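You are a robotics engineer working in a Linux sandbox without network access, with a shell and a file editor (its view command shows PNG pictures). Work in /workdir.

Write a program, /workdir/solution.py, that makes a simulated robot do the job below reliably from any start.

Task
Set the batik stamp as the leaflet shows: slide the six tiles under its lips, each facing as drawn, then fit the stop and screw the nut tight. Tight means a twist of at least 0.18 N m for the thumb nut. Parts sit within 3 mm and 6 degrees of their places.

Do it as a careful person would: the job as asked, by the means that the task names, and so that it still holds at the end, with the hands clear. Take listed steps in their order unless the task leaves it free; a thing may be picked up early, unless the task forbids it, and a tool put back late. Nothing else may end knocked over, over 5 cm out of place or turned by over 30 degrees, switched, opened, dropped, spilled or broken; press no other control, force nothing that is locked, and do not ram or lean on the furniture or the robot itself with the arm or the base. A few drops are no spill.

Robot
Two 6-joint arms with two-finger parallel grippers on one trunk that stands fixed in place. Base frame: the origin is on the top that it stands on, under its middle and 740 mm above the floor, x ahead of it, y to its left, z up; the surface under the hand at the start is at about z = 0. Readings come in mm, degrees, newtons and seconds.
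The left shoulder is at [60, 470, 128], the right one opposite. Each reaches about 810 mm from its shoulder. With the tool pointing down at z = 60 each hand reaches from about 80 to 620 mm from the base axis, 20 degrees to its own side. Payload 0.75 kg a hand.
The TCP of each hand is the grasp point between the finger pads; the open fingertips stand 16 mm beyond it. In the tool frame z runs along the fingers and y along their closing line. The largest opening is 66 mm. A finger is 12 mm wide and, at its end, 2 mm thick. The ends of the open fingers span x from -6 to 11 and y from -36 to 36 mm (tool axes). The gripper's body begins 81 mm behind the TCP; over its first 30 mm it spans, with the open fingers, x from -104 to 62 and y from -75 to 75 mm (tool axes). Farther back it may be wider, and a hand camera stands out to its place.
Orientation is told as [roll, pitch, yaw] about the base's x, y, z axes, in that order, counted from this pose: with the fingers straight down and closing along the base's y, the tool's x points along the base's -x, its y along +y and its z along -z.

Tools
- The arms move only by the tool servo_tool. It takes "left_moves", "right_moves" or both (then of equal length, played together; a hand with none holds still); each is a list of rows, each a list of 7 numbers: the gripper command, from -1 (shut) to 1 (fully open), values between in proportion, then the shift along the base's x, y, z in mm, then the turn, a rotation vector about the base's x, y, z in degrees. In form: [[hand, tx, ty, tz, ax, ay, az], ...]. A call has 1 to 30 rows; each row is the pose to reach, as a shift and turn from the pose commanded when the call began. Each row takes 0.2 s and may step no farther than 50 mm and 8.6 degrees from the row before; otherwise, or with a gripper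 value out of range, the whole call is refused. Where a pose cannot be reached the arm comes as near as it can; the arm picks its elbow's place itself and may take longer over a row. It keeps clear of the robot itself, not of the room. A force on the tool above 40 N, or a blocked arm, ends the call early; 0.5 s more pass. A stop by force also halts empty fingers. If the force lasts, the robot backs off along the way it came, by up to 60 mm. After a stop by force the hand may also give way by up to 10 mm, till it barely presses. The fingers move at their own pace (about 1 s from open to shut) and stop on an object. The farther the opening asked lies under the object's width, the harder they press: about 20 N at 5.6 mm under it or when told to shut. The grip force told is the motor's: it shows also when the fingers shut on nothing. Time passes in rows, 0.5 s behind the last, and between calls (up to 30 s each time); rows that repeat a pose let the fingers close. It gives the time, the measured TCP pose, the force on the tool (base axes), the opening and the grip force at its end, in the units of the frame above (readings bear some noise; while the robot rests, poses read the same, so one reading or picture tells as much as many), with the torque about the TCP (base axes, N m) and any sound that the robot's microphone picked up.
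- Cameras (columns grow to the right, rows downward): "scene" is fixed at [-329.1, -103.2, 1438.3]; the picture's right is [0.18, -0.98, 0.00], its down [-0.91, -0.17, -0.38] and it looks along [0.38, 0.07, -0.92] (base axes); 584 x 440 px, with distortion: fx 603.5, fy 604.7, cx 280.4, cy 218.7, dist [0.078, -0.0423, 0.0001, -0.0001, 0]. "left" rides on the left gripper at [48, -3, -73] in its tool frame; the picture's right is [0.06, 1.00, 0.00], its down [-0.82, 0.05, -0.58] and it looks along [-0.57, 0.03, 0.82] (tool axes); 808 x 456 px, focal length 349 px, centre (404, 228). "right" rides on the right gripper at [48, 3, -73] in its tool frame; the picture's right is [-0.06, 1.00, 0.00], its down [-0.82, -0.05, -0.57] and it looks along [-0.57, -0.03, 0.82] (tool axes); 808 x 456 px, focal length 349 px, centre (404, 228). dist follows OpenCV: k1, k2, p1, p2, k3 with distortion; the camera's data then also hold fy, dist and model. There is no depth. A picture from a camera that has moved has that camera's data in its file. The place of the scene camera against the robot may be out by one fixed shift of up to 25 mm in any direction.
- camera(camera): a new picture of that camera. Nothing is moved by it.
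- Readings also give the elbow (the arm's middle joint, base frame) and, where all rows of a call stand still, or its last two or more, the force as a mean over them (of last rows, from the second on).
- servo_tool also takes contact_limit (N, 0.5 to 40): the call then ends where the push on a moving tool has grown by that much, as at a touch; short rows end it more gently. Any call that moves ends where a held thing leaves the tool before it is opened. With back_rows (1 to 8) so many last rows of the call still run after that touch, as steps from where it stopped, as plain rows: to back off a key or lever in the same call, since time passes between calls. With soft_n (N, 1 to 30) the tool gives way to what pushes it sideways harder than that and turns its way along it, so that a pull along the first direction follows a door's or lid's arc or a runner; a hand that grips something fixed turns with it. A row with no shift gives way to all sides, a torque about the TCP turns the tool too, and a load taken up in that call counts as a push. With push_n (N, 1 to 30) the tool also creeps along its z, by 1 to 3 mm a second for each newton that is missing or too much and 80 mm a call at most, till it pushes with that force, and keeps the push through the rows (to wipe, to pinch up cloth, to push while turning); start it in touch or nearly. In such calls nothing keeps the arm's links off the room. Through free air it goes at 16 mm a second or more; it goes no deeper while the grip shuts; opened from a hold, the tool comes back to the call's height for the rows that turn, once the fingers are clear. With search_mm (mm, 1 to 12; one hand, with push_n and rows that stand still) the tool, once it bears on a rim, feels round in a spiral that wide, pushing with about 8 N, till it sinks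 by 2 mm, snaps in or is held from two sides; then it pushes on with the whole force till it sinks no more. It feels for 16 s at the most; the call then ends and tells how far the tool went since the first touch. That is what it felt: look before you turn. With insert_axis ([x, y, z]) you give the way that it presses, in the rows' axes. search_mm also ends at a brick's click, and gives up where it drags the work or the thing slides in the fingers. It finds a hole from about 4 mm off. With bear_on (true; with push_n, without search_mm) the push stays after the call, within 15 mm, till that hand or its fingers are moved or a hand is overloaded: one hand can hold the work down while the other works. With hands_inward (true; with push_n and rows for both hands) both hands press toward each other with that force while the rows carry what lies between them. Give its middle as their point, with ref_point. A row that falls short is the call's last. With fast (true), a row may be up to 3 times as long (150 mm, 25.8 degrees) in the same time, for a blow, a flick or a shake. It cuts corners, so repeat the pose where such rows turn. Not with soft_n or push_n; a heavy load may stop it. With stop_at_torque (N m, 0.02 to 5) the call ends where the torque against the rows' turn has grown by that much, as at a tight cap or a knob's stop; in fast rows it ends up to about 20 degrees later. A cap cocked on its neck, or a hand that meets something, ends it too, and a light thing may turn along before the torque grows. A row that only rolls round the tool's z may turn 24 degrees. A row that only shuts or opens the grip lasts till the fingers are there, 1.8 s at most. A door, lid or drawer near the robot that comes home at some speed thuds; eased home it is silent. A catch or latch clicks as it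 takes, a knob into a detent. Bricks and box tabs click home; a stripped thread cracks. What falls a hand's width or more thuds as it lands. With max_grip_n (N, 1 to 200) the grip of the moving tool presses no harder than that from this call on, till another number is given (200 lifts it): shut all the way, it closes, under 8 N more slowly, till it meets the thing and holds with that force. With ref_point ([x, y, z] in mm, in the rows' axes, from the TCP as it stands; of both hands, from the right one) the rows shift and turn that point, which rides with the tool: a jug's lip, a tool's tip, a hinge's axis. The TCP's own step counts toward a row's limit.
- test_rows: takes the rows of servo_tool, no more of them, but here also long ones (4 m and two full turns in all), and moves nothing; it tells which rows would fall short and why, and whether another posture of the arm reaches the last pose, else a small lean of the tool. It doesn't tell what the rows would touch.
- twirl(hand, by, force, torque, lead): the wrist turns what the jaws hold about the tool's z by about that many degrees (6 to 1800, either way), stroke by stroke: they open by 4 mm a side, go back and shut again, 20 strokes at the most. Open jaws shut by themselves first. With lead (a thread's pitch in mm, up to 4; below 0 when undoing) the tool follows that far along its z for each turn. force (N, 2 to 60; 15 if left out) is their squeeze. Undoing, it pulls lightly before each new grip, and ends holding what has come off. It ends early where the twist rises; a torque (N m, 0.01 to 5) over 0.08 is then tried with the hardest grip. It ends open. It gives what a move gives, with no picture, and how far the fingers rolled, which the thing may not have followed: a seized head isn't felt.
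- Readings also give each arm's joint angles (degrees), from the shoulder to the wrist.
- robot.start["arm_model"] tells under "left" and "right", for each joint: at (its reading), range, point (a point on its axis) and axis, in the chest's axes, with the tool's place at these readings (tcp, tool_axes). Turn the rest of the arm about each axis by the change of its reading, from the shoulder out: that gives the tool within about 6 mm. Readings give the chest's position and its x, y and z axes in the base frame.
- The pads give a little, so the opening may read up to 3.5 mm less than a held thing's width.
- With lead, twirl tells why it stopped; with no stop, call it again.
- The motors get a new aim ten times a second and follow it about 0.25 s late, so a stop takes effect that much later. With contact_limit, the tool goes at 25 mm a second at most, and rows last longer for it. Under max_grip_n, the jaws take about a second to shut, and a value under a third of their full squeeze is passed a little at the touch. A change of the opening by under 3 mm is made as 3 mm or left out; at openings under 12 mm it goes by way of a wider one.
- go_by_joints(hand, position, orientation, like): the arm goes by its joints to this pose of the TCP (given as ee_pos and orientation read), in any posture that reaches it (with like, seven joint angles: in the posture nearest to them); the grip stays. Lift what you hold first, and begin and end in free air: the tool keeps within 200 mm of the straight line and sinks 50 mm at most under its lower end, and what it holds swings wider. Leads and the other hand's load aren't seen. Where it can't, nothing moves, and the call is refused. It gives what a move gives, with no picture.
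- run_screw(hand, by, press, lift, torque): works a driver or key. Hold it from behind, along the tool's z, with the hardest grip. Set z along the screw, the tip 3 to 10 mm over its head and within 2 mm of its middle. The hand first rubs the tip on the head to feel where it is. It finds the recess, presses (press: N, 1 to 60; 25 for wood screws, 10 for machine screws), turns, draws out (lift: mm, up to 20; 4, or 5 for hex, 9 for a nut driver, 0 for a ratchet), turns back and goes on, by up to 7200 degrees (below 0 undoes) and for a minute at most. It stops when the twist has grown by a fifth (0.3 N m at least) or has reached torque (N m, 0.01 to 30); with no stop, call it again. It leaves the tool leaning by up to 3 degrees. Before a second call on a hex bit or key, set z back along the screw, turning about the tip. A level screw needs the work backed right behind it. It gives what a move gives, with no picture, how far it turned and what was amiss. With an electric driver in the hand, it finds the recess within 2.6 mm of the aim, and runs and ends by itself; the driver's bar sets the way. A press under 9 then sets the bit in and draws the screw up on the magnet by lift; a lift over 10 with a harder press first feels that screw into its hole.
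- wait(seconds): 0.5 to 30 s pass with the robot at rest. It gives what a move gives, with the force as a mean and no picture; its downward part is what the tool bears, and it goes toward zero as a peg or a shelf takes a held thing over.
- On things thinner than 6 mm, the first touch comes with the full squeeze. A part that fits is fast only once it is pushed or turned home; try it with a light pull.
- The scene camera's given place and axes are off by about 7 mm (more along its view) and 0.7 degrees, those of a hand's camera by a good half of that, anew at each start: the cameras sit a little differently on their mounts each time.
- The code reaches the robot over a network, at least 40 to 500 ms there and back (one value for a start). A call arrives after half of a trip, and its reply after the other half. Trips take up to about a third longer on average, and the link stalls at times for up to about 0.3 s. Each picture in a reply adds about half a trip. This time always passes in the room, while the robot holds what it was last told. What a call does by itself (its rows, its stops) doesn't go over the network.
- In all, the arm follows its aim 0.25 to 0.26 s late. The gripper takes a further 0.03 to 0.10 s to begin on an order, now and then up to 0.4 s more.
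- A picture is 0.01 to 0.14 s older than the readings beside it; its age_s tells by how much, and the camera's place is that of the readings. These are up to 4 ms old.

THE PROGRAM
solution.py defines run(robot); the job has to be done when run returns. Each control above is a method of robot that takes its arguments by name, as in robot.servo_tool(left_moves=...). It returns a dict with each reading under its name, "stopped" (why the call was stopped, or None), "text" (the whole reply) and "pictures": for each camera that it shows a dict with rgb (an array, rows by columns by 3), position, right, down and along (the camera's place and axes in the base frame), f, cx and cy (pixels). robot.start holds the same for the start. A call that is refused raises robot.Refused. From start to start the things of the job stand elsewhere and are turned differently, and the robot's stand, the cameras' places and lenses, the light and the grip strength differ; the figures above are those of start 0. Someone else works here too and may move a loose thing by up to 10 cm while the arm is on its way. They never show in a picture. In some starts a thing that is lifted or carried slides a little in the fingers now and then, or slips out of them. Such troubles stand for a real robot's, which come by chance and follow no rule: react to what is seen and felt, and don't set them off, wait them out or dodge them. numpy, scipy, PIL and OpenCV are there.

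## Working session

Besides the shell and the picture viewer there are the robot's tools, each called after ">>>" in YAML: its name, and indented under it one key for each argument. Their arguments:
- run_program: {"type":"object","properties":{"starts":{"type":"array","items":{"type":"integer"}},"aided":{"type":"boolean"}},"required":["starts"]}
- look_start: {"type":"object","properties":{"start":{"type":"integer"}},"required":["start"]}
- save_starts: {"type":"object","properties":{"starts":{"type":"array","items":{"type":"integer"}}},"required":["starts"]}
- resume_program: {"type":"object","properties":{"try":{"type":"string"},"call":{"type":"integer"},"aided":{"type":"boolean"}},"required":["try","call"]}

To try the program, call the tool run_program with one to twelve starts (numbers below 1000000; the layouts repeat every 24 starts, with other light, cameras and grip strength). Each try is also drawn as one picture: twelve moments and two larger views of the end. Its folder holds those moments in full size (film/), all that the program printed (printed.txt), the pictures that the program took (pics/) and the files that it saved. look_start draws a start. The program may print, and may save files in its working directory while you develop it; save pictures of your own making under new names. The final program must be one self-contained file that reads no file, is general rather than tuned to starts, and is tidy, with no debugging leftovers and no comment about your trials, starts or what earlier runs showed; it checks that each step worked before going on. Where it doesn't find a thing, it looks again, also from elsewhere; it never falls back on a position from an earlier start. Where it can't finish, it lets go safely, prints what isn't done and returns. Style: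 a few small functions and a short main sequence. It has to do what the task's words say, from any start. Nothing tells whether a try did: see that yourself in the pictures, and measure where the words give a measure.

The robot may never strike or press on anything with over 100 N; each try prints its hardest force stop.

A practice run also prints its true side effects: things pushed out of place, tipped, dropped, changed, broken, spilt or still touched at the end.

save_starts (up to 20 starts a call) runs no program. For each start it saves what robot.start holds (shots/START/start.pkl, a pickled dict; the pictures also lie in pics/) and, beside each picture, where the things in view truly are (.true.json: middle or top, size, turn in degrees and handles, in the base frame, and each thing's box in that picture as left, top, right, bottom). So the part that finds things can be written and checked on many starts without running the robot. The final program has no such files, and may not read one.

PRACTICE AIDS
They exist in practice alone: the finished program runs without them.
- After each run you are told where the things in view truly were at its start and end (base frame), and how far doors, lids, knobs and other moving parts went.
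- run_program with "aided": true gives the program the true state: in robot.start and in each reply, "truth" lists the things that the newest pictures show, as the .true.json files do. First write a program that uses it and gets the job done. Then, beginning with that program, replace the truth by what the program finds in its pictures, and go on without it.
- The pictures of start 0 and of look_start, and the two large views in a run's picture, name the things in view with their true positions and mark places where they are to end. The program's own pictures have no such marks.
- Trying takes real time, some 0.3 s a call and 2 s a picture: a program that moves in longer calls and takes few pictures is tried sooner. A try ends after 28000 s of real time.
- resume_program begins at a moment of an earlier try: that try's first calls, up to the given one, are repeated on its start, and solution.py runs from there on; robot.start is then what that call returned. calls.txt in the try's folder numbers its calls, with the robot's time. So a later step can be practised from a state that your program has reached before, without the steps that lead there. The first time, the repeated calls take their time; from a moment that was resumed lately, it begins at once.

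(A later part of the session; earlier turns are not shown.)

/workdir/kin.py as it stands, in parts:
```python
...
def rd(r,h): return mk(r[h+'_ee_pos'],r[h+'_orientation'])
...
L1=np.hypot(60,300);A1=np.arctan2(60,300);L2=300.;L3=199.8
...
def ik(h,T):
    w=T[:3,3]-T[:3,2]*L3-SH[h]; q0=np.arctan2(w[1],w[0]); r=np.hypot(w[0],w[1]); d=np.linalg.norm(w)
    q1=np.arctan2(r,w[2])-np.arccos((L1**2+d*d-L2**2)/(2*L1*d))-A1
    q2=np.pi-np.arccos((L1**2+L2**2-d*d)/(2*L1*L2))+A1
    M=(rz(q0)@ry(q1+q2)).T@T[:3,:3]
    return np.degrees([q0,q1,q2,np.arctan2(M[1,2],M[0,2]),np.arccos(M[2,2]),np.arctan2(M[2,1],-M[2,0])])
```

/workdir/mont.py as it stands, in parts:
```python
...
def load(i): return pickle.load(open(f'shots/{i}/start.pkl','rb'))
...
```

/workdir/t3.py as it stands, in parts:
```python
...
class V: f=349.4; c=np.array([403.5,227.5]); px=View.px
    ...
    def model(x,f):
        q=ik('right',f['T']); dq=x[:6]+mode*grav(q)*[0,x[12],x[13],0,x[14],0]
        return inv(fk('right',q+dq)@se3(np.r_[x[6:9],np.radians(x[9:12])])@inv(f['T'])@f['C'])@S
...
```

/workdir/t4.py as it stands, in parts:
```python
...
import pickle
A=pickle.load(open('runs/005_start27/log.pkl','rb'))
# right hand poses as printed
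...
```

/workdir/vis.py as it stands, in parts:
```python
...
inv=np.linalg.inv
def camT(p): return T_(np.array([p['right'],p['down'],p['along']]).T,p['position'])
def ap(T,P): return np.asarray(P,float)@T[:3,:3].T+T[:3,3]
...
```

```bash
cd /workdir; python3 -c "
from kin import *
import pickle,glob,itertools
np.set_printoptions(precision=2,suppress=True,linewidth=200,sign=' ',floatmode='fixed')
A=pickle.load(open(sorted(glob.glob('runs/*/log.pkl'))[-1],'rb'))
for t,g in itertools.groupby(A,lambda a:a['tag']):
    g=list(g); E=np.array([ik('right',a['cmd'])-ik('right',rd(a['r'],'right')) for a in g]); Q=np.array([ik('right',rd(a['r'],'right')) for a in g])
    if t[-1].isdigit(): j=int(t[-1]); print(t,'e',E[:,j], '\n   dq',np.diff(Q[:,j])) if len(g)>1 else print(t,E[:,j])
    else: print(t,E[-1],g[-1]['r']['right_force'])
"
```

```text
a [ 0.21  0.57 -1.51 -0.11  0.42 -0.17] [0.0, -4.7, -1.7]
pre0 [ 0.44]
small0 e [ 0.31  0.35  0.35  0.41  0.31  0.33  0.05  0.11  0.16  0.21  0.13  0.17  0.15  0.20  0.26  0.17] 
   dq [ 0.01  0.06  0.00  0.16  0.04  0.34  0.00  0.01  0.01  0.14  0.02  0.08  0.01  0.00  0.14]
pre0 [-0.36]
slow0 e [-0.18 -0.15 -0.18 -0.34 -0.16 -0.07 -0.15 -0.14] 
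   dq [-0.33 -0.27 -0.14 -0.47 -0.39 -0.22 -0.31]
pre0 [-0.10]
pre1 [ 0.39]
small1 e [ 0.26  0.32  0.30  0.36  0.11  0.15  0.19  0.23  0.29  0.21  0.14  0.20  0.26  0.31  0.27  0.24] 
   dq [ 0.00  0.08  0.00  0.31  0.02  0.02  0.02  0.00  0.14  0.12  0.00  0.00  0.00  0.10  0.09]
pre1 [-1.28]
slow1 e [-1.39 -1.41 -1.34 -1.24 -1.34 -1.33 -1.39 -1.26] 
   dq [-0.27 -0.37 -0.40 -0.21 -0.30 -0.24 -0.43]
pre1 [ 0.10]
pre2 [-0.29]
small2 e [-0.38 -0.35 -0.36 -0.38 -0.28 -0.28 -0.30 -0.32 -0.28 -0.62 -0.61 -0.49 -0.43 -0.40 -0.48 -0.47] 
   dq [ 0.03  0.06  0.09 -0.05  0.07  0.08  0.08  0.02  0.40  0.06 -0.06 -0.01  0.03  0.14  0.06]
pre2 [-1.22]
slow2 e [-1.18 -0.99 -1.23 -1.12 -0.96 -1.07 -0.95 -1.00] 
   dq [-0.49 -0.06 -0.41 -0.46 -0.19 -0.42 -0.24]
pre2 [-0.37]
pre4 [ 0.68]
small4 e [ 0.77  0.85  0.86  0.90  0.97  0.55  0.60  0.66  0.72  0.78  0.71  0.80  0.87  0.96  0.52  0.42] 
   dq [-0.03  0.05  0.02 -0.01  0.48  0.02  0.00  0.00  0.00  0.12 -0.03 -0.01 -0.03  0.50  0.16]
pre4 [ 0.07]
slow4 e [ 0.19 -0.01 -0.09  0.17  0.34  0.26  0.25  0.34] 
   dq [-0.11 -0.22 -0.56 -0.48 -0.21 -0.29 -0.39]
pre4 [ 1.17]
rand [ 0.32 -0.33 -0.65 -0.16  0.70  0.60] [1.3, 4.3, 1.9]
dither [ 0.15 -0.53 -1.03 -0.19  0.87  0.34] [0.0, 1.7, 0.0]
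rand [ 0.31  0.33 -1.46 -0.35  0.82  0.09] [-0.3, -7.5, -1.5]
dither [ 0.04 -0.79 -0.70 -0.12  0.51  0.19] [0.0, 2.2, -0.1]
rand [ 0.07 -1.16 -1.11 -0.07  0.60  0.07] [0.0, 2.0, -2.3]
dither [ 0.22 -0.67 -0.56 -0.17  0.55  0.34] [0.5, 1.6, -0.5]
rand [ 0.25  0.23 -0.48  0.03  0.47  0.11] [0.6, 0.9, 3.0]
dither [ 0.13 -0.24 -1.23 -0.21  0.73  0.25] [-1.2, -3.1, -2.1]
rand [ 0.44 -1.10 -1.51 -0.61  0.95  0.40] [0.5, 1.1, -3.0]
dither [ 0.13 -0.41 -0.98 -0.16  0.63  0.02] [-0.3, 0.5, -0.2]
rand [-0.04 -0.69 -0.86  0.16  1.23  0.09] [0.3, 6.5, 0.6]
dither [ 0.11 -0.46 -0.90 -0.19  0.68 -0.01] [0.1, -1.4, -1.0]
rand [ 0.26 -0.34 -0.43 -0.09  0.42  0.31] [-0.1, 3.9, 2.3]
dither [ 0.23 -0.22 -0.94 -0.16  0.60  0.10] [0.8, 0.2, 0.2]
rand [ 0.32  0.31 -1.23 -0.42  0.78  0.24] [0.1, -6.2, -1.7]
dither [ 0.08 -0.43 -0.77 -0.16  0.70  0.26] [0.2, 1.3, -1.2]
rand [ 0.29  0.10 -0.73 -0.35  0.31  0.01] [0.3, -1.0, 0.7]
dither [-0.01 -0.45 -0.94 -0.27  0.67  0.09] [1.1, -2.5, -1.7]
rand [-0.01 -1.40 -0.71  0.09  0.11  0.02] [1.3, 2.4, -1.4]
dither [ 0.19 -0.43 -0.93 -0.06  0.65 -0.05] [-0.8, -1.1, -0.7]
rand [ 0.18 -1.24 -0.34 -0.29  0.89  0.22] [1.3, 7.5, 0.2]
dither [ 0.19 -0.35 -0.89 -0.24  0.87  0.43] [0.0, 1.6, -0.5]
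rand [ 0.35  0.22 -1.26 -0.40  0.52  0.36] [-1.9, -5.7, -1.2]
dither [ 0.09 -0.46 -0.70 -0.30  0.54 -0.02] [0.1, 3.1, -0.2]
```

```bash
cd /workdir
mkdir -p src; cat > src/a_geom.py <<'E'
"""Sets the batik stamp: six tiles under the lips, then the stop, then the thumb nut.

The hand cameras measure the stamp, the fingers and each part by fitting their outlines. These
measurements also calibrate the arms. Lengths are in mm, poses are 4 x 4 matrices.
"""
import itertools
from dataclasses import dataclass

import cv2
import numpy as np
from numpy.linalg import inv, norm
from scipy.spatial.transform import Rotation

# The leaflet's design from the closed end on: the tile and its turn against the stamp, whose
# x runs toward the stud. A fish looks along its own x, a shoot points along its own y.
DESIGN = [("shoot", 0), ("flower", 0), ("fish", 0), ("fish", 180), ("flower", 0), ("shoot", 180)]
FLOOR, RAIL_TOP, STUD_TOP = 67.0, 71.0, 87.0
END_WALL, ENTRY, STUD = -117.0, 83.0, 105.0
TILE, HOLE = 30.0, 12.5
SHOULDER = {"left": np.array([60.0, 470.0, 128.0]), "right": np.array([60.0, -470.0, 128.0])}
UPPER_ARM, CRANK, FOREARM, HAND, TIP = np.hypot(60, 300), np.arctan2(60, 300), 300.0, 199.8, 16.0
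LIMITS = np.array([[-170, -100, 12, -170, 15, -172], [170, 68, 174, 170, 122, 172]])


class Failed(Exception):
    """A step did not work."""


# ---------------------------------------------------------------- poses and kinematics

def shift(x=0.0, y=0.0, z=0.0):
    pose = np.eye(4)
    pose[:3, 3] = x, y, z
    return pose


def turn(axis, degrees):
    pose = np.eye(4)
    i, j = {"x": (1, 2), "y": (2, 0), "z": (0, 1)}[axis]
    c, s = np.cos(np.radians(degrees)), np.sin(np.radians(degrees))
    pose[i, i], pose[i, j], pose[j, i], pose[j, j] = c, -s, s, c
    return pose


def flat(x, y, yaw, z=0.0):
    return shift(x, y, z) @ turn("z", yaw)


def yaw_of(pose):
    return np.degrees(np.arctan2(pose[1, 0], pose[0, 0]))


def apply(pose, points):
    return np.asarray(points, float) @ pose[:3, :3].T + pose[:3, 3]


def as_pose(step):
    """The pose of a shift and a rotation vector in degrees."""
    pose = shift(*step[:3])
    pose[:3, :3] = cv2.Rodrigues(np.radians(step[3:]))[0]
    return pose


def as_step(pose):
    return np.r_[pose[:3, 3], Rotation.from_matrix(pose[:3, :3]).as_rotvec(degrees=True)]


DOWN = turn("y", 180)


def links(side, q):
    """The elbow's, the wrist's and the tool's pose at joint angles q."""
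    upper = shift(*SHOULDER[side]) @ turn("z", q[0]) @ turn("y", q[1])
    elbow = upper @ shift(UPPER_ARM * np.sin(CRANK), 0, UPPER_ARM * np.cos(CRANK)) @ turn("y", q[2])
    wrist = elbow @ shift(z=FOREARM) @ turn("z", q[3]) @ turn("y", q[4])
    return elbow, wrist, wrist @ turn("z", q[5]) @ shift(z=HAND)


def forward(side, q):
    return links(side, q)[2]


def inverse(side, pose):
    """The joint angles, elbow up, that give a tool pose; NaN where it is out of reach."""
    wrist = apply(pose, (0, 0, -HAND)) - SHOULDER[side]
    far = norm(wrist)
    if not 60 < far < UPPER_ARM + FOREARM:
        return np.full(6, np.nan)
    waist = np.arctan2(wrist[1], wrist[0])
    lift = np.arccos((UPPER_ARM**2 + far**2 - FOREARM**2) / (2 * UPPER_ARM * far))
    bend = np.arccos((UPPER_ARM**2 + FOREARM**2 - far**2) / (2 * UPPER_ARM * FOREARM))
    q = np.degrees([waist, np.arctan2(norm(wrist[:2]), wrist[2]) - lift - CRANK, np.pi - bend + CRANK])
    m = (turn("z", q[0]) @ turn("y", q[1] + q[2])).T @ pose
    return np.r_[q, np.degrees([np.arctan2(m[1, 2], m[0, 2]), np.arccos(np.clip(m[2, 2], -1, 1)),
                                np.arctan2(m[2, 1], -m[2, 0])])]


def slopes(function, x, step=1e-3):
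    """The Jacobian of a function at x."""
    here = function(x)
    return np.array([function(x + step * unit) - here for unit in np.eye(len(x))]).T / step

E
cat > src/c_view.py <<'E'

# ---------------------------------------------------------------- pictures

@dataclass
class Fit:
    """A thing's pose in the camera, how well its outline matched and the pose's information matrix."""
    pose: np.ndarray
    matched: int
    share: float
    info: np.ndarray


class View:
    """A picture, balanced so that the grey of the table is 150, with its camera's model."""

    def __init__(self, picture):
        rgb = picture["rgb"].astype(np.float32)
        some = rgb[::5, ::5].reshape(-1, 3)
        top = some.max(1)
        pale = some[(top > 70) & (top < 253) & (some.min(1) > 0.7 * top)]
        grey = np.median(pale, 0) if len(pale) > 50 else np.full(3, 150.0)
        self.rgb = cv2.GaussianBlur(rgb * (150 / grey).astype(np.float32), (0, 0), 0.7)
        black = ((self.rgb.max(2) < 85) & (np.ptp(self.rgb, axis=2) < 16)).astype(np.uint8)
        self.black = cv2.morphologyEx(black, cv2.MORPH_OPEN, np.ones((5, 5), np.uint8))
        self.covered = cv2.dilate(self.black, np.ones((7, 7), np.uint8))
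        self.focal = np.array([picture["f"], picture.get("fy", picture["f"])])
        self.centre = np.array([picture["cx"], picture["cy"]]) - 0.5
        self.k1, self.k2 = picture.get("dist", (0, 0))[:2]
        self.pose = shift(*picture["position"])
        axes = np.array([picture["right"], picture["down"], picture["along"]]).T
        self.pose[:3, :3] = Rotation.from_matrix(axes).as_matrix()

    def bulge(self, rays):
        square = np.minimum((rays**2).sum(-1, keepdims=True), 1.0)
        return 1 + self.k1 * square + self.k2 * square**2

    def pixels(self, points):
        """Where points, given in the camera's frame, are in the picture."""
        rays = points[..., :2] / np.maximum(points[..., 2:], 1.0)
        return rays * self.bulge(rays) * self.focal + self.centre

    def on_level(self, pixels, z):
        """The points at height z that these pixels show."""
        rays = (np.asarray(pixels, float) - self.centre) / self.focal
        rays = rays / self.bulge(rays / self.bulge(rays))
        rays = np.concatenate([rays, np.ones_like(rays[..., :1])], -1) @ self.pose[:3, :3].T
        return self.pose[:3, 3] + rays * (z - self.pose[2, 3]) / np.minimum(rays[..., 2:], -1e-3)

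    def lookup(self, image, pixels, outside=0):
        column, row = np.moveaxis(np.rint(pixels).astype(int), -1, 0)
        height, width = image.shape[:2]
        inside = (column > 2) & (column < width - 3) & (row > 2) & (row < height - 3)
        return np.where(inside, image[row * inside, column * inside], outside)

    def in_sight(self, shape, pose, blockers):
        """The samples of a shape's outline that the camera can see at this pose."""
        eye = inv(pose)[:3, 3] - shape.points
        seen = ((eye * shape.own).sum(1) > 0) & ((eye * shape.other).sum(1) < 0)
        points = apply(pose, shape.points)
        cover = self.covered * (not shape.black)
        seen &= (points[:, 2] > 20) & (self.lookup(cover, self.pixels(points), 1) == 0)
        for box, half in [(pose @ box, half) for box, half in shape.blockers] + list(blockers):
            seen &= ~crosses(inv(box)[:3, 3], apply(inv(box), points), half)
        return np.flatnonzero(seen)

    def edges(self, shape, chosen, pose, reach):
        """For each chosen sample the best edge within reach pixels: its place, normal and validity."""
        here = self.pixels(apply(pose, shape.points[chosen]))
        along = self.pixels(apply(pose, shape.points[chosen] + 0.1 * shape.along[chosen])) - here
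        along /= norm(along, axis=1, keepdims=True) + 1e-9
        out = np.c_[-along[:, 1], along[:, 0]]
        steps = np.arange(-reach - 1, reach + 1.01, 0.5)
        grid = here[:, None] + steps[None, :, None] * out[:, None]
        colours = sum(cv2.remap(self.rgb, (grid + k * along[:, None]).astype(np.float32), None,
                                cv2.INTER_LINEAR, borderMode=cv2.BORDER_REPLICATE) for k in (-1, 0, 1))
        profile = (colours * shape.colour[chosen, None]).sum(2) / 3
        drop, steps = profile[:, :-2] - profile[:, 2:], steps[1:-1]
        peaks = (drop[:, 1:-1] >= drop[:, :-2]) & (drop[:, 1:-1] > drop[:, 2:])
        score = drop[:, 1:-1] * peaks * np.exp(-0.5 * (steps[1:-1] / reach) ** 2)
        best = score.argmax(1) + 1
        a, b, c = (drop[np.arange(len(best)), best + k] for k in (-1, 0, 1))
        found = here + out * (steps[best] + 0.25 * (a - c) / np.minimum(a - 2 * b + c, -1e-6))[:, None]
        return found, out, score.max(1) > 3.5

    def fit(self, shape, guess, spread, reaches=(10, 6, 4, 3, 2, 2), blockers=()):
        """Fits a shape's outline from a guess that is good to spread (mm and degrees, own axes)."""
        pose, prior = guess, np.diag(1 / np.square(np.asarray(spread, float)))
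        for reach in reaches:
            chosen = self.in_sight(shape, pose, blockers)
            if len(chosen) < 8:
                return Fit(guess, 0, 0.0, np.zeros((6, 6)))
            found, out, valid = self.edges(shape, chosen, pose, reach)
            points, found, out = shape.points[chosen][valid], found[valid], out[valid]
            for _ in range(3):
                seen = apply(pose, points)
                miss = ((found - self.pixels(seen)) * out).sum(1)
                depth = np.maximum(seen[:, 2:], 1.0)
                pull = np.c_[out, -(out * seen[:, :2]).sum(1)[:, None] / depth] * self.focal[0] / depth
                pull = pull @ pose[:3, :3]
                slope = np.c_[pull, np.radians(np.cross(points, pull))]
                weight = (2.0 / reach / (1 + (4 * miss / reach) ** 2)) ** 2
                info = slope.T @ (slope * weight[:, None])
                step = slope.T @ (weight * miss) - prior @ as_step(inv(guess) @ pose)
                pose = pose @ as_pose(np.linalg.solve(info + prior, step))
        matched = int((abs(miss) < 0.9).sum())
        return Fit(pose, matched, matched / len(chosen), info)

    def best_fit(self, shape, guesses, spread, reaches=(16, 10, 6, 4, 3, 2, 2), blockers=()):
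        fits = [self.fit(shape, guess, spread, reaches, blockers) for guess in guesses]
        return max(fits, key=lambda fit: fit.matched * fit.share)


def crosses(eye, points, half):
    """Which sight lines from the eye to the points pass through a box about the origin."""
    way = points - eye
    way = np.where(abs(way) < 1e-6, 1e-6, way)
    a, b = (-np.asarray(half) - eye) / way, (np.asarray(half) - eye) / way
    enter, leave = np.minimum(a, b).max(-1), np.maximum(a, b).min(-1)
    return (enter < leave) & (enter < 1) & (leave > 0)

E
cat > src/b_shapes.py <<'E'

# ---------------------------------------------------------------- outlines of the things

UP = np.array([0.0, 0.0, 1.0])
# Weights of red, green and blue that are larger on the thing than next to it.
BRASS, COPPER, BLACK = (0, 1, -1), (1, 0, -1), (-0.33, -0.33, -0.33)
PAINT = {"shoot": (-1, 1, 0), "flower": (0, -1, 1), "fish": (-1, 0, 1), "stop": (1, -1, 0), "nut": BLACK}


class Shape:
    """Samples along edges. One shows where its own face looks at the camera and the other doesn't."""

    def __init__(self, rows, blockers=(), black=False):
        self.points, self.along, self.own, self.other, self.colour = np.array(rows, float).swapaxes(0, 1)
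        self.blockers, self.black = blockers, black


def edge(a, b, colour, own=UP, other=None, pitch=1.5):
    """The samples from a to b, with the own face on their left."""
    a, b = np.array(a, float), np.array(b, float)
    length = norm(b - a)
    count = max(1, int(length / pitch))
    other = -np.asarray(own) if other is None else other
    return [(a + (b - a) * (i + 1) / (count + 1), (b - a) / length, own, other, colour) for i in range(count)]


def ring(corners, z, colour, pitch=1.5):
    """The rim of a level face whose corners run anticlockwise."""
    return [row for a, b in zip(corners, np.roll(corners, -1, 0))
            for row in edge((*a, z), (*b, z), colour, pitch=pitch)]


def prism(corners, low, high, colour, pitch=1.5):
    """The silhouette of an upright convex prism."""
    rows, after = [], np.roll(corners, -1, 0)
    faces = [np.r_[b[1] - a[1], a[0] - b[0], 0] for a, b in zip(corners, after)]
    for i, (a, b) in enumerate(zip(corners, after)):
        for start, end, own, other in (((*a, high), (*b, high), UP, faces[i]), ((*a, low), (*b, low), faces[i], -UP),
                                       ((*a, high), (*a, low), faces[i], faces[i - 1])):
            rows += edge(start, end, colour, own, other, pitch) + edge(end, start, colour, other, own, pitch)
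    return rows


def oblong(x, y, cut=0.0):
    corners = [(x, y - cut), (x - cut, y), (cut - x, y), (-x, y - cut)] if cut else [(x, y), (-x, y)]
    return corners + [(-a, -b) for a, b in corners]


def oval(x, a, b, yaw=0, count=14):
    angles = np.linspace(0, 2 * np.pi, count, endpoint=False)
    grow = 1 / np.cos(np.pi / count)
    return apply(turn("z", yaw), np.c_[x + grow * a * np.cos(angles), grow * b * np.sin(angles), 0 * angles])[:, :2]


def stamp_shape():
    rows = ring([(END_WALL, -25.85), (END_WALL, 25.85), (-125, 25.85), (-125, -25.85)], 75, BRASS, 2)
    rail = [(68, 21, 71), (125, 21, 71), (125, 25.85, 71), (68, 25.85, 71)]
    lip = [(-114, 15.3, 73.2), (60.1, 15.3, 73.2), (64.1, 16.5, 73.2), (64.1, 21, 73.2)]
    lines = [*zip(rail, rail[1:]), *zip(lip, lip[1:]), ((63, 25.85, 73.2), (-114, 25.85, 73.2))]
    for a, b in lines:
        pitch = 0.7 if norm(np.subtract(a, b)) < 9 else 2.5
        rows += edge(a, b, BRASS, pitch=pitch)
        rows += edge(np.multiply(b, (1, -1, 1)), np.multiply(a, (1, -1, 1)), BRASS, pitch=pitch)
    return Shape(rows)

E
cat > lib.py <<'E'
import glob,pickle,json
exec(''.join(open(f).read() for f in sorted(glob.glob('/workdir/src/[a-y]_*.py'))))
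np.set_printoptions(precision=2,suppress=True,linewidth=200,sign=' ',floatmode='fixed')
def rd(r,h):
    T=shift(*r[h+'_ee_pos']); T[:3,:3]=Rotation.from_euler('xyz',r[h+'_orientation'],degrees=True).as_matrix(); return T@DOWN
def draw(v,shape,M,im=None,sc=1,col=(0,255,0),blockers=()):
    if im is None: im=cv2.resize(np.clip(v.rgb[...,::-1],0,255).astype('u1'),None,fx=sc,fy=sc,interpolation=cv2.INTER_CUBIC)
    for u in v.pixels(apply(M,shape.points[v.in_sight(shape,M,blockers)])): cv2.circle(im,tuple(np.rint((u+.5)*sc-.5).astype(int).tolist()),1 if sc>1 else 0,col,-1)
    return im
E
cat > t5.py <<'E'
from lib import *
from scipy.optimize import least_squares
A=pickle.load(open('runs/005_start27/log.pkl','rb')); V=[View(a['pic']) for a in A]
S=flat(140,100,-90); SS=stamp_shape(); sp=(20,20,20,5,5,5)
cal={}
for h,idx in (('right',(17,19,20,21,22)),('left',(23,24,25,26,27,33))):
    obs=[]
    for i in idx:
        v=V[i]; f=v.best_fit(SS,[inv(v.pose)@S@shift(a,b) for a in(-20,0,20) for b in(-20,-10,0,10,20)],sp); print(i,f.matched,round(f.share,2))
        T=rd(A[i]['r'],h); obs.append((inverse(h,T),inv(T)@v.pose,f))
    def cam(x,q,m): return forward(h,q+x[:6])@as_pose(x[6:])@m
    def res(x): return np.concatenate([np.linalg.cholesky(inv(inv(f.info+1e-6*np.eye(6))+np.diag([.3]*3+[.1]*3)**2)).T@as_step(inv(f.pose)@inv(cam(x,q,m))@S) for q,m,f in obs if f.share>.7]+[x/[2,2,2,2,2,3,5,5,5,.4,.4,.4]])
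    r=least_squares(res,np.zeros(12)); print(h,r.x,r.cost); cal[h]=r.x
    for a,v in zip(A,V):
        if a['h']==h: T=rd(a['r'],h); v.true=cam(r.x,inverse(h,T),inv(T)@v.pose)
pickle.dump([v.true for v in V],open('cams.pkl','wb'))
things={'fish':(flat(104,-112,42),(6,7,10,11)),'flower':(flat(279,-211,9),(13,14,15)),'shoot':(flat(225,336,15),(29,30,31)),'stop':(flat(257,39,-62),(17,18))}
out=[];fits={}
for k,(T,idx) in things.items():
    sh=Shape(prism(oblong(14.7,14.7),3,26,PAINT[k]) if k!='stop' else prism(oblong(29,20),0,10,PAINT[k]))
    for i in idx:
        v=V[i]; f=v.fit(sh,inv(v.true)@T,(5,5,2,.3,.3,3),reaches=(16,10,6,4,3,2,2)); print(k,i,f.matched,round(f.share,2),as_step(inv(T)@v.true@f.pose)); fits[k,i]=f.pose
        if i in(11,14,30,18):
            R=17 if k!='stop' else 34
            u,w=np.meshgrid(np.linspace(-R,R,510),np.linspace(R,-R,510)); m=v.pixels(apply(f.pose,np.stack([u,w,0*u+(29 if k!='stop' else 10)],-1))).astype('f4')
            im=cv2.remap(A[i]['pic']['rgb'][...,::-1].copy(),m,None,cv2.INTER_CUBIC)
            for x in range(-30,31,5): X=int((x+R)/R*255); cv2.line(im,(X,0),(X,510),(255,255,255)); cv2.line(im,(0,X),(510,X),(255,255,255)); cv2.putText(im,str(x),(X,12),0,.4,(0,255,255))
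            out.append(im)
pickle.dump(fits,open('pfits.pkl','wb'))
cv2.imwrite('v/a.png',np.vstack([np.hstack(out[:2]),np.hstack(out[2:])]))
E
time python3 t5.py
```

```text
17 251 1.0
19 255 1.0
20 449 1.0
21 282 1.0
22 265 0.92
right [-0.44 -0.29  0.07  0.72  1.08 -2.97 -2.92  0.87  1.59 -0.20 -0.33 -0.05] 7.778798788633368
23 284 1.0
24 185 0.87
25 205 1.0
26 249 0.86
27 241 0.67
33 220 0.64
left [ 0.08 -0.06  0.33 -0.23 -0.58  1.26 -5.14  2.89  3.43  0.33  0.04  0.02] 8.550552972574444
fish 6 106 1.0 [-1.41  1.81 -3.87  0.07  0.00 -0.37]
fish 7 61 0.72 [-0.70  1.81 -2.51 -0.03 -0.07 -0.22]
fish 10 103 0.97 [ 0.06  1.37 -2.82 -0.09 -0.10 -0.23]
fish 11 104 0.98 [-0.67  1.75 -2.17  0.08  0.06 -0.02]
flower 13 104 0.98 [-1.30  0.50 -3.13 -0.08 -0.09 -0.30]
flower 14 84 0.79 [-1.82  0.56 -1.46 -0.01 -0.04 -0.25]
flower 15 86 0.81 [-1.38 -0.28 -0.60 -0.01 -0.05 -0.37]
shoot 29 76 0.78 [ 0.03 -0.82 -0.80  0.05  0.00  0.49]
shoot 30 85 0.8 [-0.04 -0.17 -0.07 -0.02 -0.05  0.28]
shoot 31 83 0.78 [ 0.43  0.36 -0.81 -0.02 -0.03  0.41]
stop 17 134 0.96 [-2.00  0.40 -4.98  0.04  0.00 -0.08]
stop 18 134 0.96 [-1.83  0.44 -3.79  0.02  0.08 -0.05]
real	0m6.014s
user	0m5.321s
sys	0m0.451s
```

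View /workdir/v/a.png

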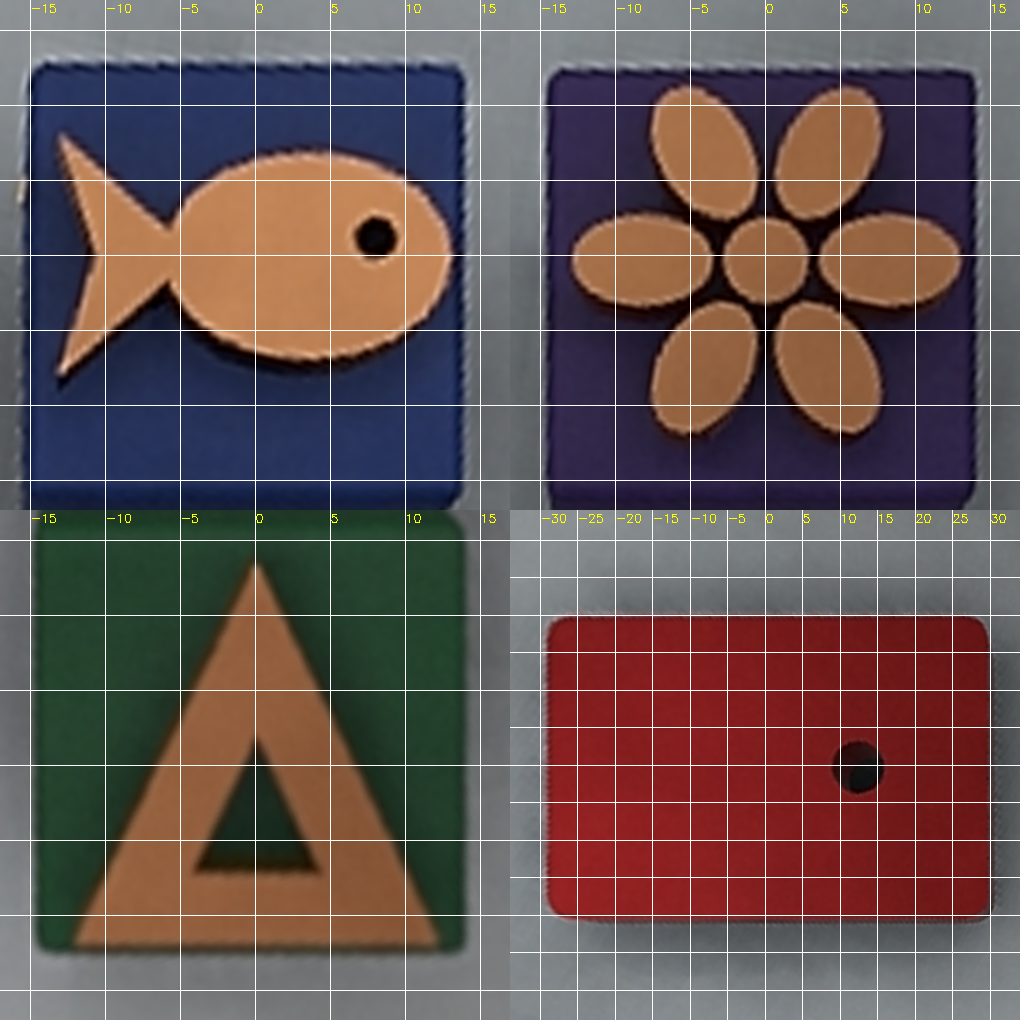

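```bash
cd /workdir; cat >> src/b_shapes.py <<'E'

def motif(kind):
    """The raised copper design on a tile."""
    if kind == "shoot":
        rims = [[(0, 13.3), (-12.2, -12), (12.2, -12)], [(0, 1.8), (4.3, -7), (-4.3, -7)]]
    elif kind == "flower":
        rims = [oval(8.3, 4.7, 3.1, yaw, 10) for yaw in range(0, 360, 60)]
    else:
        body = np.roll(oval(3.5, 9.5, 6.8, count=20), 9, 0)[:-1]
        rims = [[*body, (-13, 8), (-10.5, 0), (-13, -8)]]
    return [row for rim in rims for row in ring(np.array(rim), 29, COPPER, 1.0)]

E
cat > t6.py <<'E'
from lib import *
from scipy.optimize import least_squares
A=pickle.load(open('runs/005_start27/log.pkl','rb')); cams=pickle.load(open('cams.pkl','rb')); pf=pickle.load(open('pfits.pkl','rb'))
B=[dict(a,h='right') for a in pickle.load(open('runs/004_start27/log.pkl','rb')) if a['pic'] is not None]; F=pickle.load(open('fits.pkl','rb'))[27]
S=flat(140,100,-90); SS=stamp_shape()
things={'stamp':S,'fish':flat(104,-112,42),'flower':flat(279,-211,9),'stop':flat(257,39,-62)}
names=list(things); obs=[]
def add(a,k,sh,M,sp):
    v=View(a['pic']); f=v.fit(sh,M,sp); 
    if f.share<.7: return
    c=v.in_sight(sh,f.pose,()); m,n,ok=v.edges(sh,c,f.pose,2); T=rd(a['r'],'right')
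    obs.append((k,inverse('right',T),inv(T)@v.pose,sh.points[c][ok],m[ok],n[ok],sh.colour[c][ok]))
for i in [0,1]+list(range(32,45)): add(B[i],'stamp',SS,F[i]['M'],(5,5,5,2,2,2))
for i in (17,19,20,21,22): add(A[i],'stamp',SS,inv(cams[i])@S,(5,5,5,2,2,2))
for (k,i),M in pf.items():
    if k=='shoot': continue
    add(A[i],k,Shape(prism(oblong(14.7,14.7),3,26,PAINT[k])+motif(k) if k!='stop' else prism(oblong(29,20),0,10,PAINT[k])),M,(5,5,5,.3,.3,3))
print([o[0] for o in obs])
ex='f k1 bias bias_m stampz stampscale body top motif stopx stopy L1 L2'.split()
def res(x,free):
    e=dict(zip(ex,x[21:]*free)); o=[]
    for k,q,m,P,u,n,col in obs:
        j=names.index(k); T=things[k]@(flat(*x[9+3*j:12+3*j]) if j else shift(z=e['stampz'])); P=P.copy(); mot=P[:,2]>28
        if k=='stamp': P[:,:2]*=1+e['stampscale']/100; mot[:]=False
        elif k=='stop': P[:,0]*=1+e['stopx']/29; P[:,1]*=1+e['stopy']/20
        else: P[~mot,:2]*=1+e['body']/14.7; P[~mot,2]+=e['top']*(P[~mot,2]-3)/23; P[mot,:2]*=1+e['motif']/100
        el,wr,tl=links('right',q+x[:6]); C=shift(*(el[:3,2]*e['L2']+(el[:3,3]-SHOULDER['right'])/306*e['L1']))@tl@as_pose(x[6:12])@m
        Q=apply(inv(C)@T,P); r=Q[:,:2]/Q[:,2:]; r=r*(1+e['k1']/100*(r**2).sum(1,keepdims=True))
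        o.append(((u-(r*349.4*(1+e['f']/100)+[403.5,227.5]))*n).sum(1)-np.where(mot,e['bias_m'],e['bias']))
    return np.concatenate(o+[x[:12]/[2,2,2,2,2,3,5,5,5,.4,.4,.4],x[12:]*.1])
for fr in ([],['f'],['stampscale','stampz'],['L1','L2','stampz'],ex):
    free=np.array([n in fr or n in 'bias bias_m body top motif stopx stopy'.split() for n in ex])
    r=least_squares(res,np.zeros(21+len(ex)),args=(free,),loss='soft_l1',f_scale=.5)
    print(round(r.cost),r.x[:12],{n:round(float(a),2) for n,a,b in zip(ex,r.x[21:],free) if b},r.x[12:21])
E
time python3 t6.py
```

```text
['stamp', 'stamp', 'stamp', 'stamp', 'stamp', 'stamp', 'stamp', 'stamp', 'stamp', 'stamp', 'stamp', 'stamp', 'stamp', 'stamp', 'stamp', 'stamp', 'stamp', 'stamp', 'stamp', 'stamp', 'fish', 'fish', 'fish', 'fish', 'flower', 'flower', 'flower', 'stop', 'stop']
687 [-0.48 -0.08  0.08  0.71  1.01 -3.07 -2.55  1.03 -0.73 -0.26 -0.32 -0.02] {'bias': -0.01, 'bias_m': -0.11, 'body': -0.17, 'top': -0.26, 'motif': 0.4, 'stopx': -0.67, 'stopy': -0.59} [-0.90  0.39 -0.00 -2.05 -0.47 -0.25 -0.21 -0.51  0.01]
684 [-0.49 -0.08  0.07  0.71  1.02 -3.07 -2.75  1.03 -0.46 -0.25 -0.30 -0.02] {'f': -0.22, 'bias': -0.01, 'bias_m': -0.11, 'body': -0.17, 'top': -0.28, 'motif': 0.33, 'stopx': -0.67, 'stopy': -0.59} [-0.89  0.39  0.01 -2.05 -0.46 -0.26 -0.17 -0.53  0.01]
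552 [-0.48 -0.29  0.24  0.68  0.98 -3.06 -2.29  1.14 -0.77 -0.19 -0.40 -0.02] {'bias': -0.05, 'bias_m': -0.11, 'stampz': 0.6, 'stampscale': 0.71, 'body': -0.12, 'top': -0.02, 'motif': 0.9, 'stopx': -0.43, 'stopy': -0.43} [-1.47 -0.04 -0.15 -2.51 -0.97 -0.27 -0.08 -0.47 -0.00]
638 [-0.48 -0.19  0.01  0.70  1.07 -3.06 -2.64  1.03 -1.06 -0.26 -0.28 -0.02] {'bias': -0.02, 'bias_m': -0.11, 'stampz': 1.2, 'body': -0.15, 'top': -0.08, 'motif': 0.58, 'stopx': -0.45, 'stopy': -0.44, 'L1': -0.77, 'L2': 0.35} [-0.54  0.83 -0.09 -1.58 -0.06 -0.26 -0.56 -0.24  0.00]
530 [-0.48 -0.30  0.19  0.67  1.03 -3.05 -2.49  1.14 -0.75 -0.18 -0.37 -0.02] {'f': -0.07, 'k1': -0.25, 'bias': -0.05, 'bias_m': -0.12, 'stampz': 0.9, 'stampscale': 0.63, 'body': -0.13, 'top': -0.04, 'motif': 0.75, 'stopx': -0.39, 'stopy': -0.4, 'L1': -0.48, 'L2': 0.34} [-1.23  0.13 -0.13 -2.24 -0.74 -0.26 -0.19 -0.39  0.00]
real	0m19.170s
user	0m26.765s
sys	0m0.293s
```

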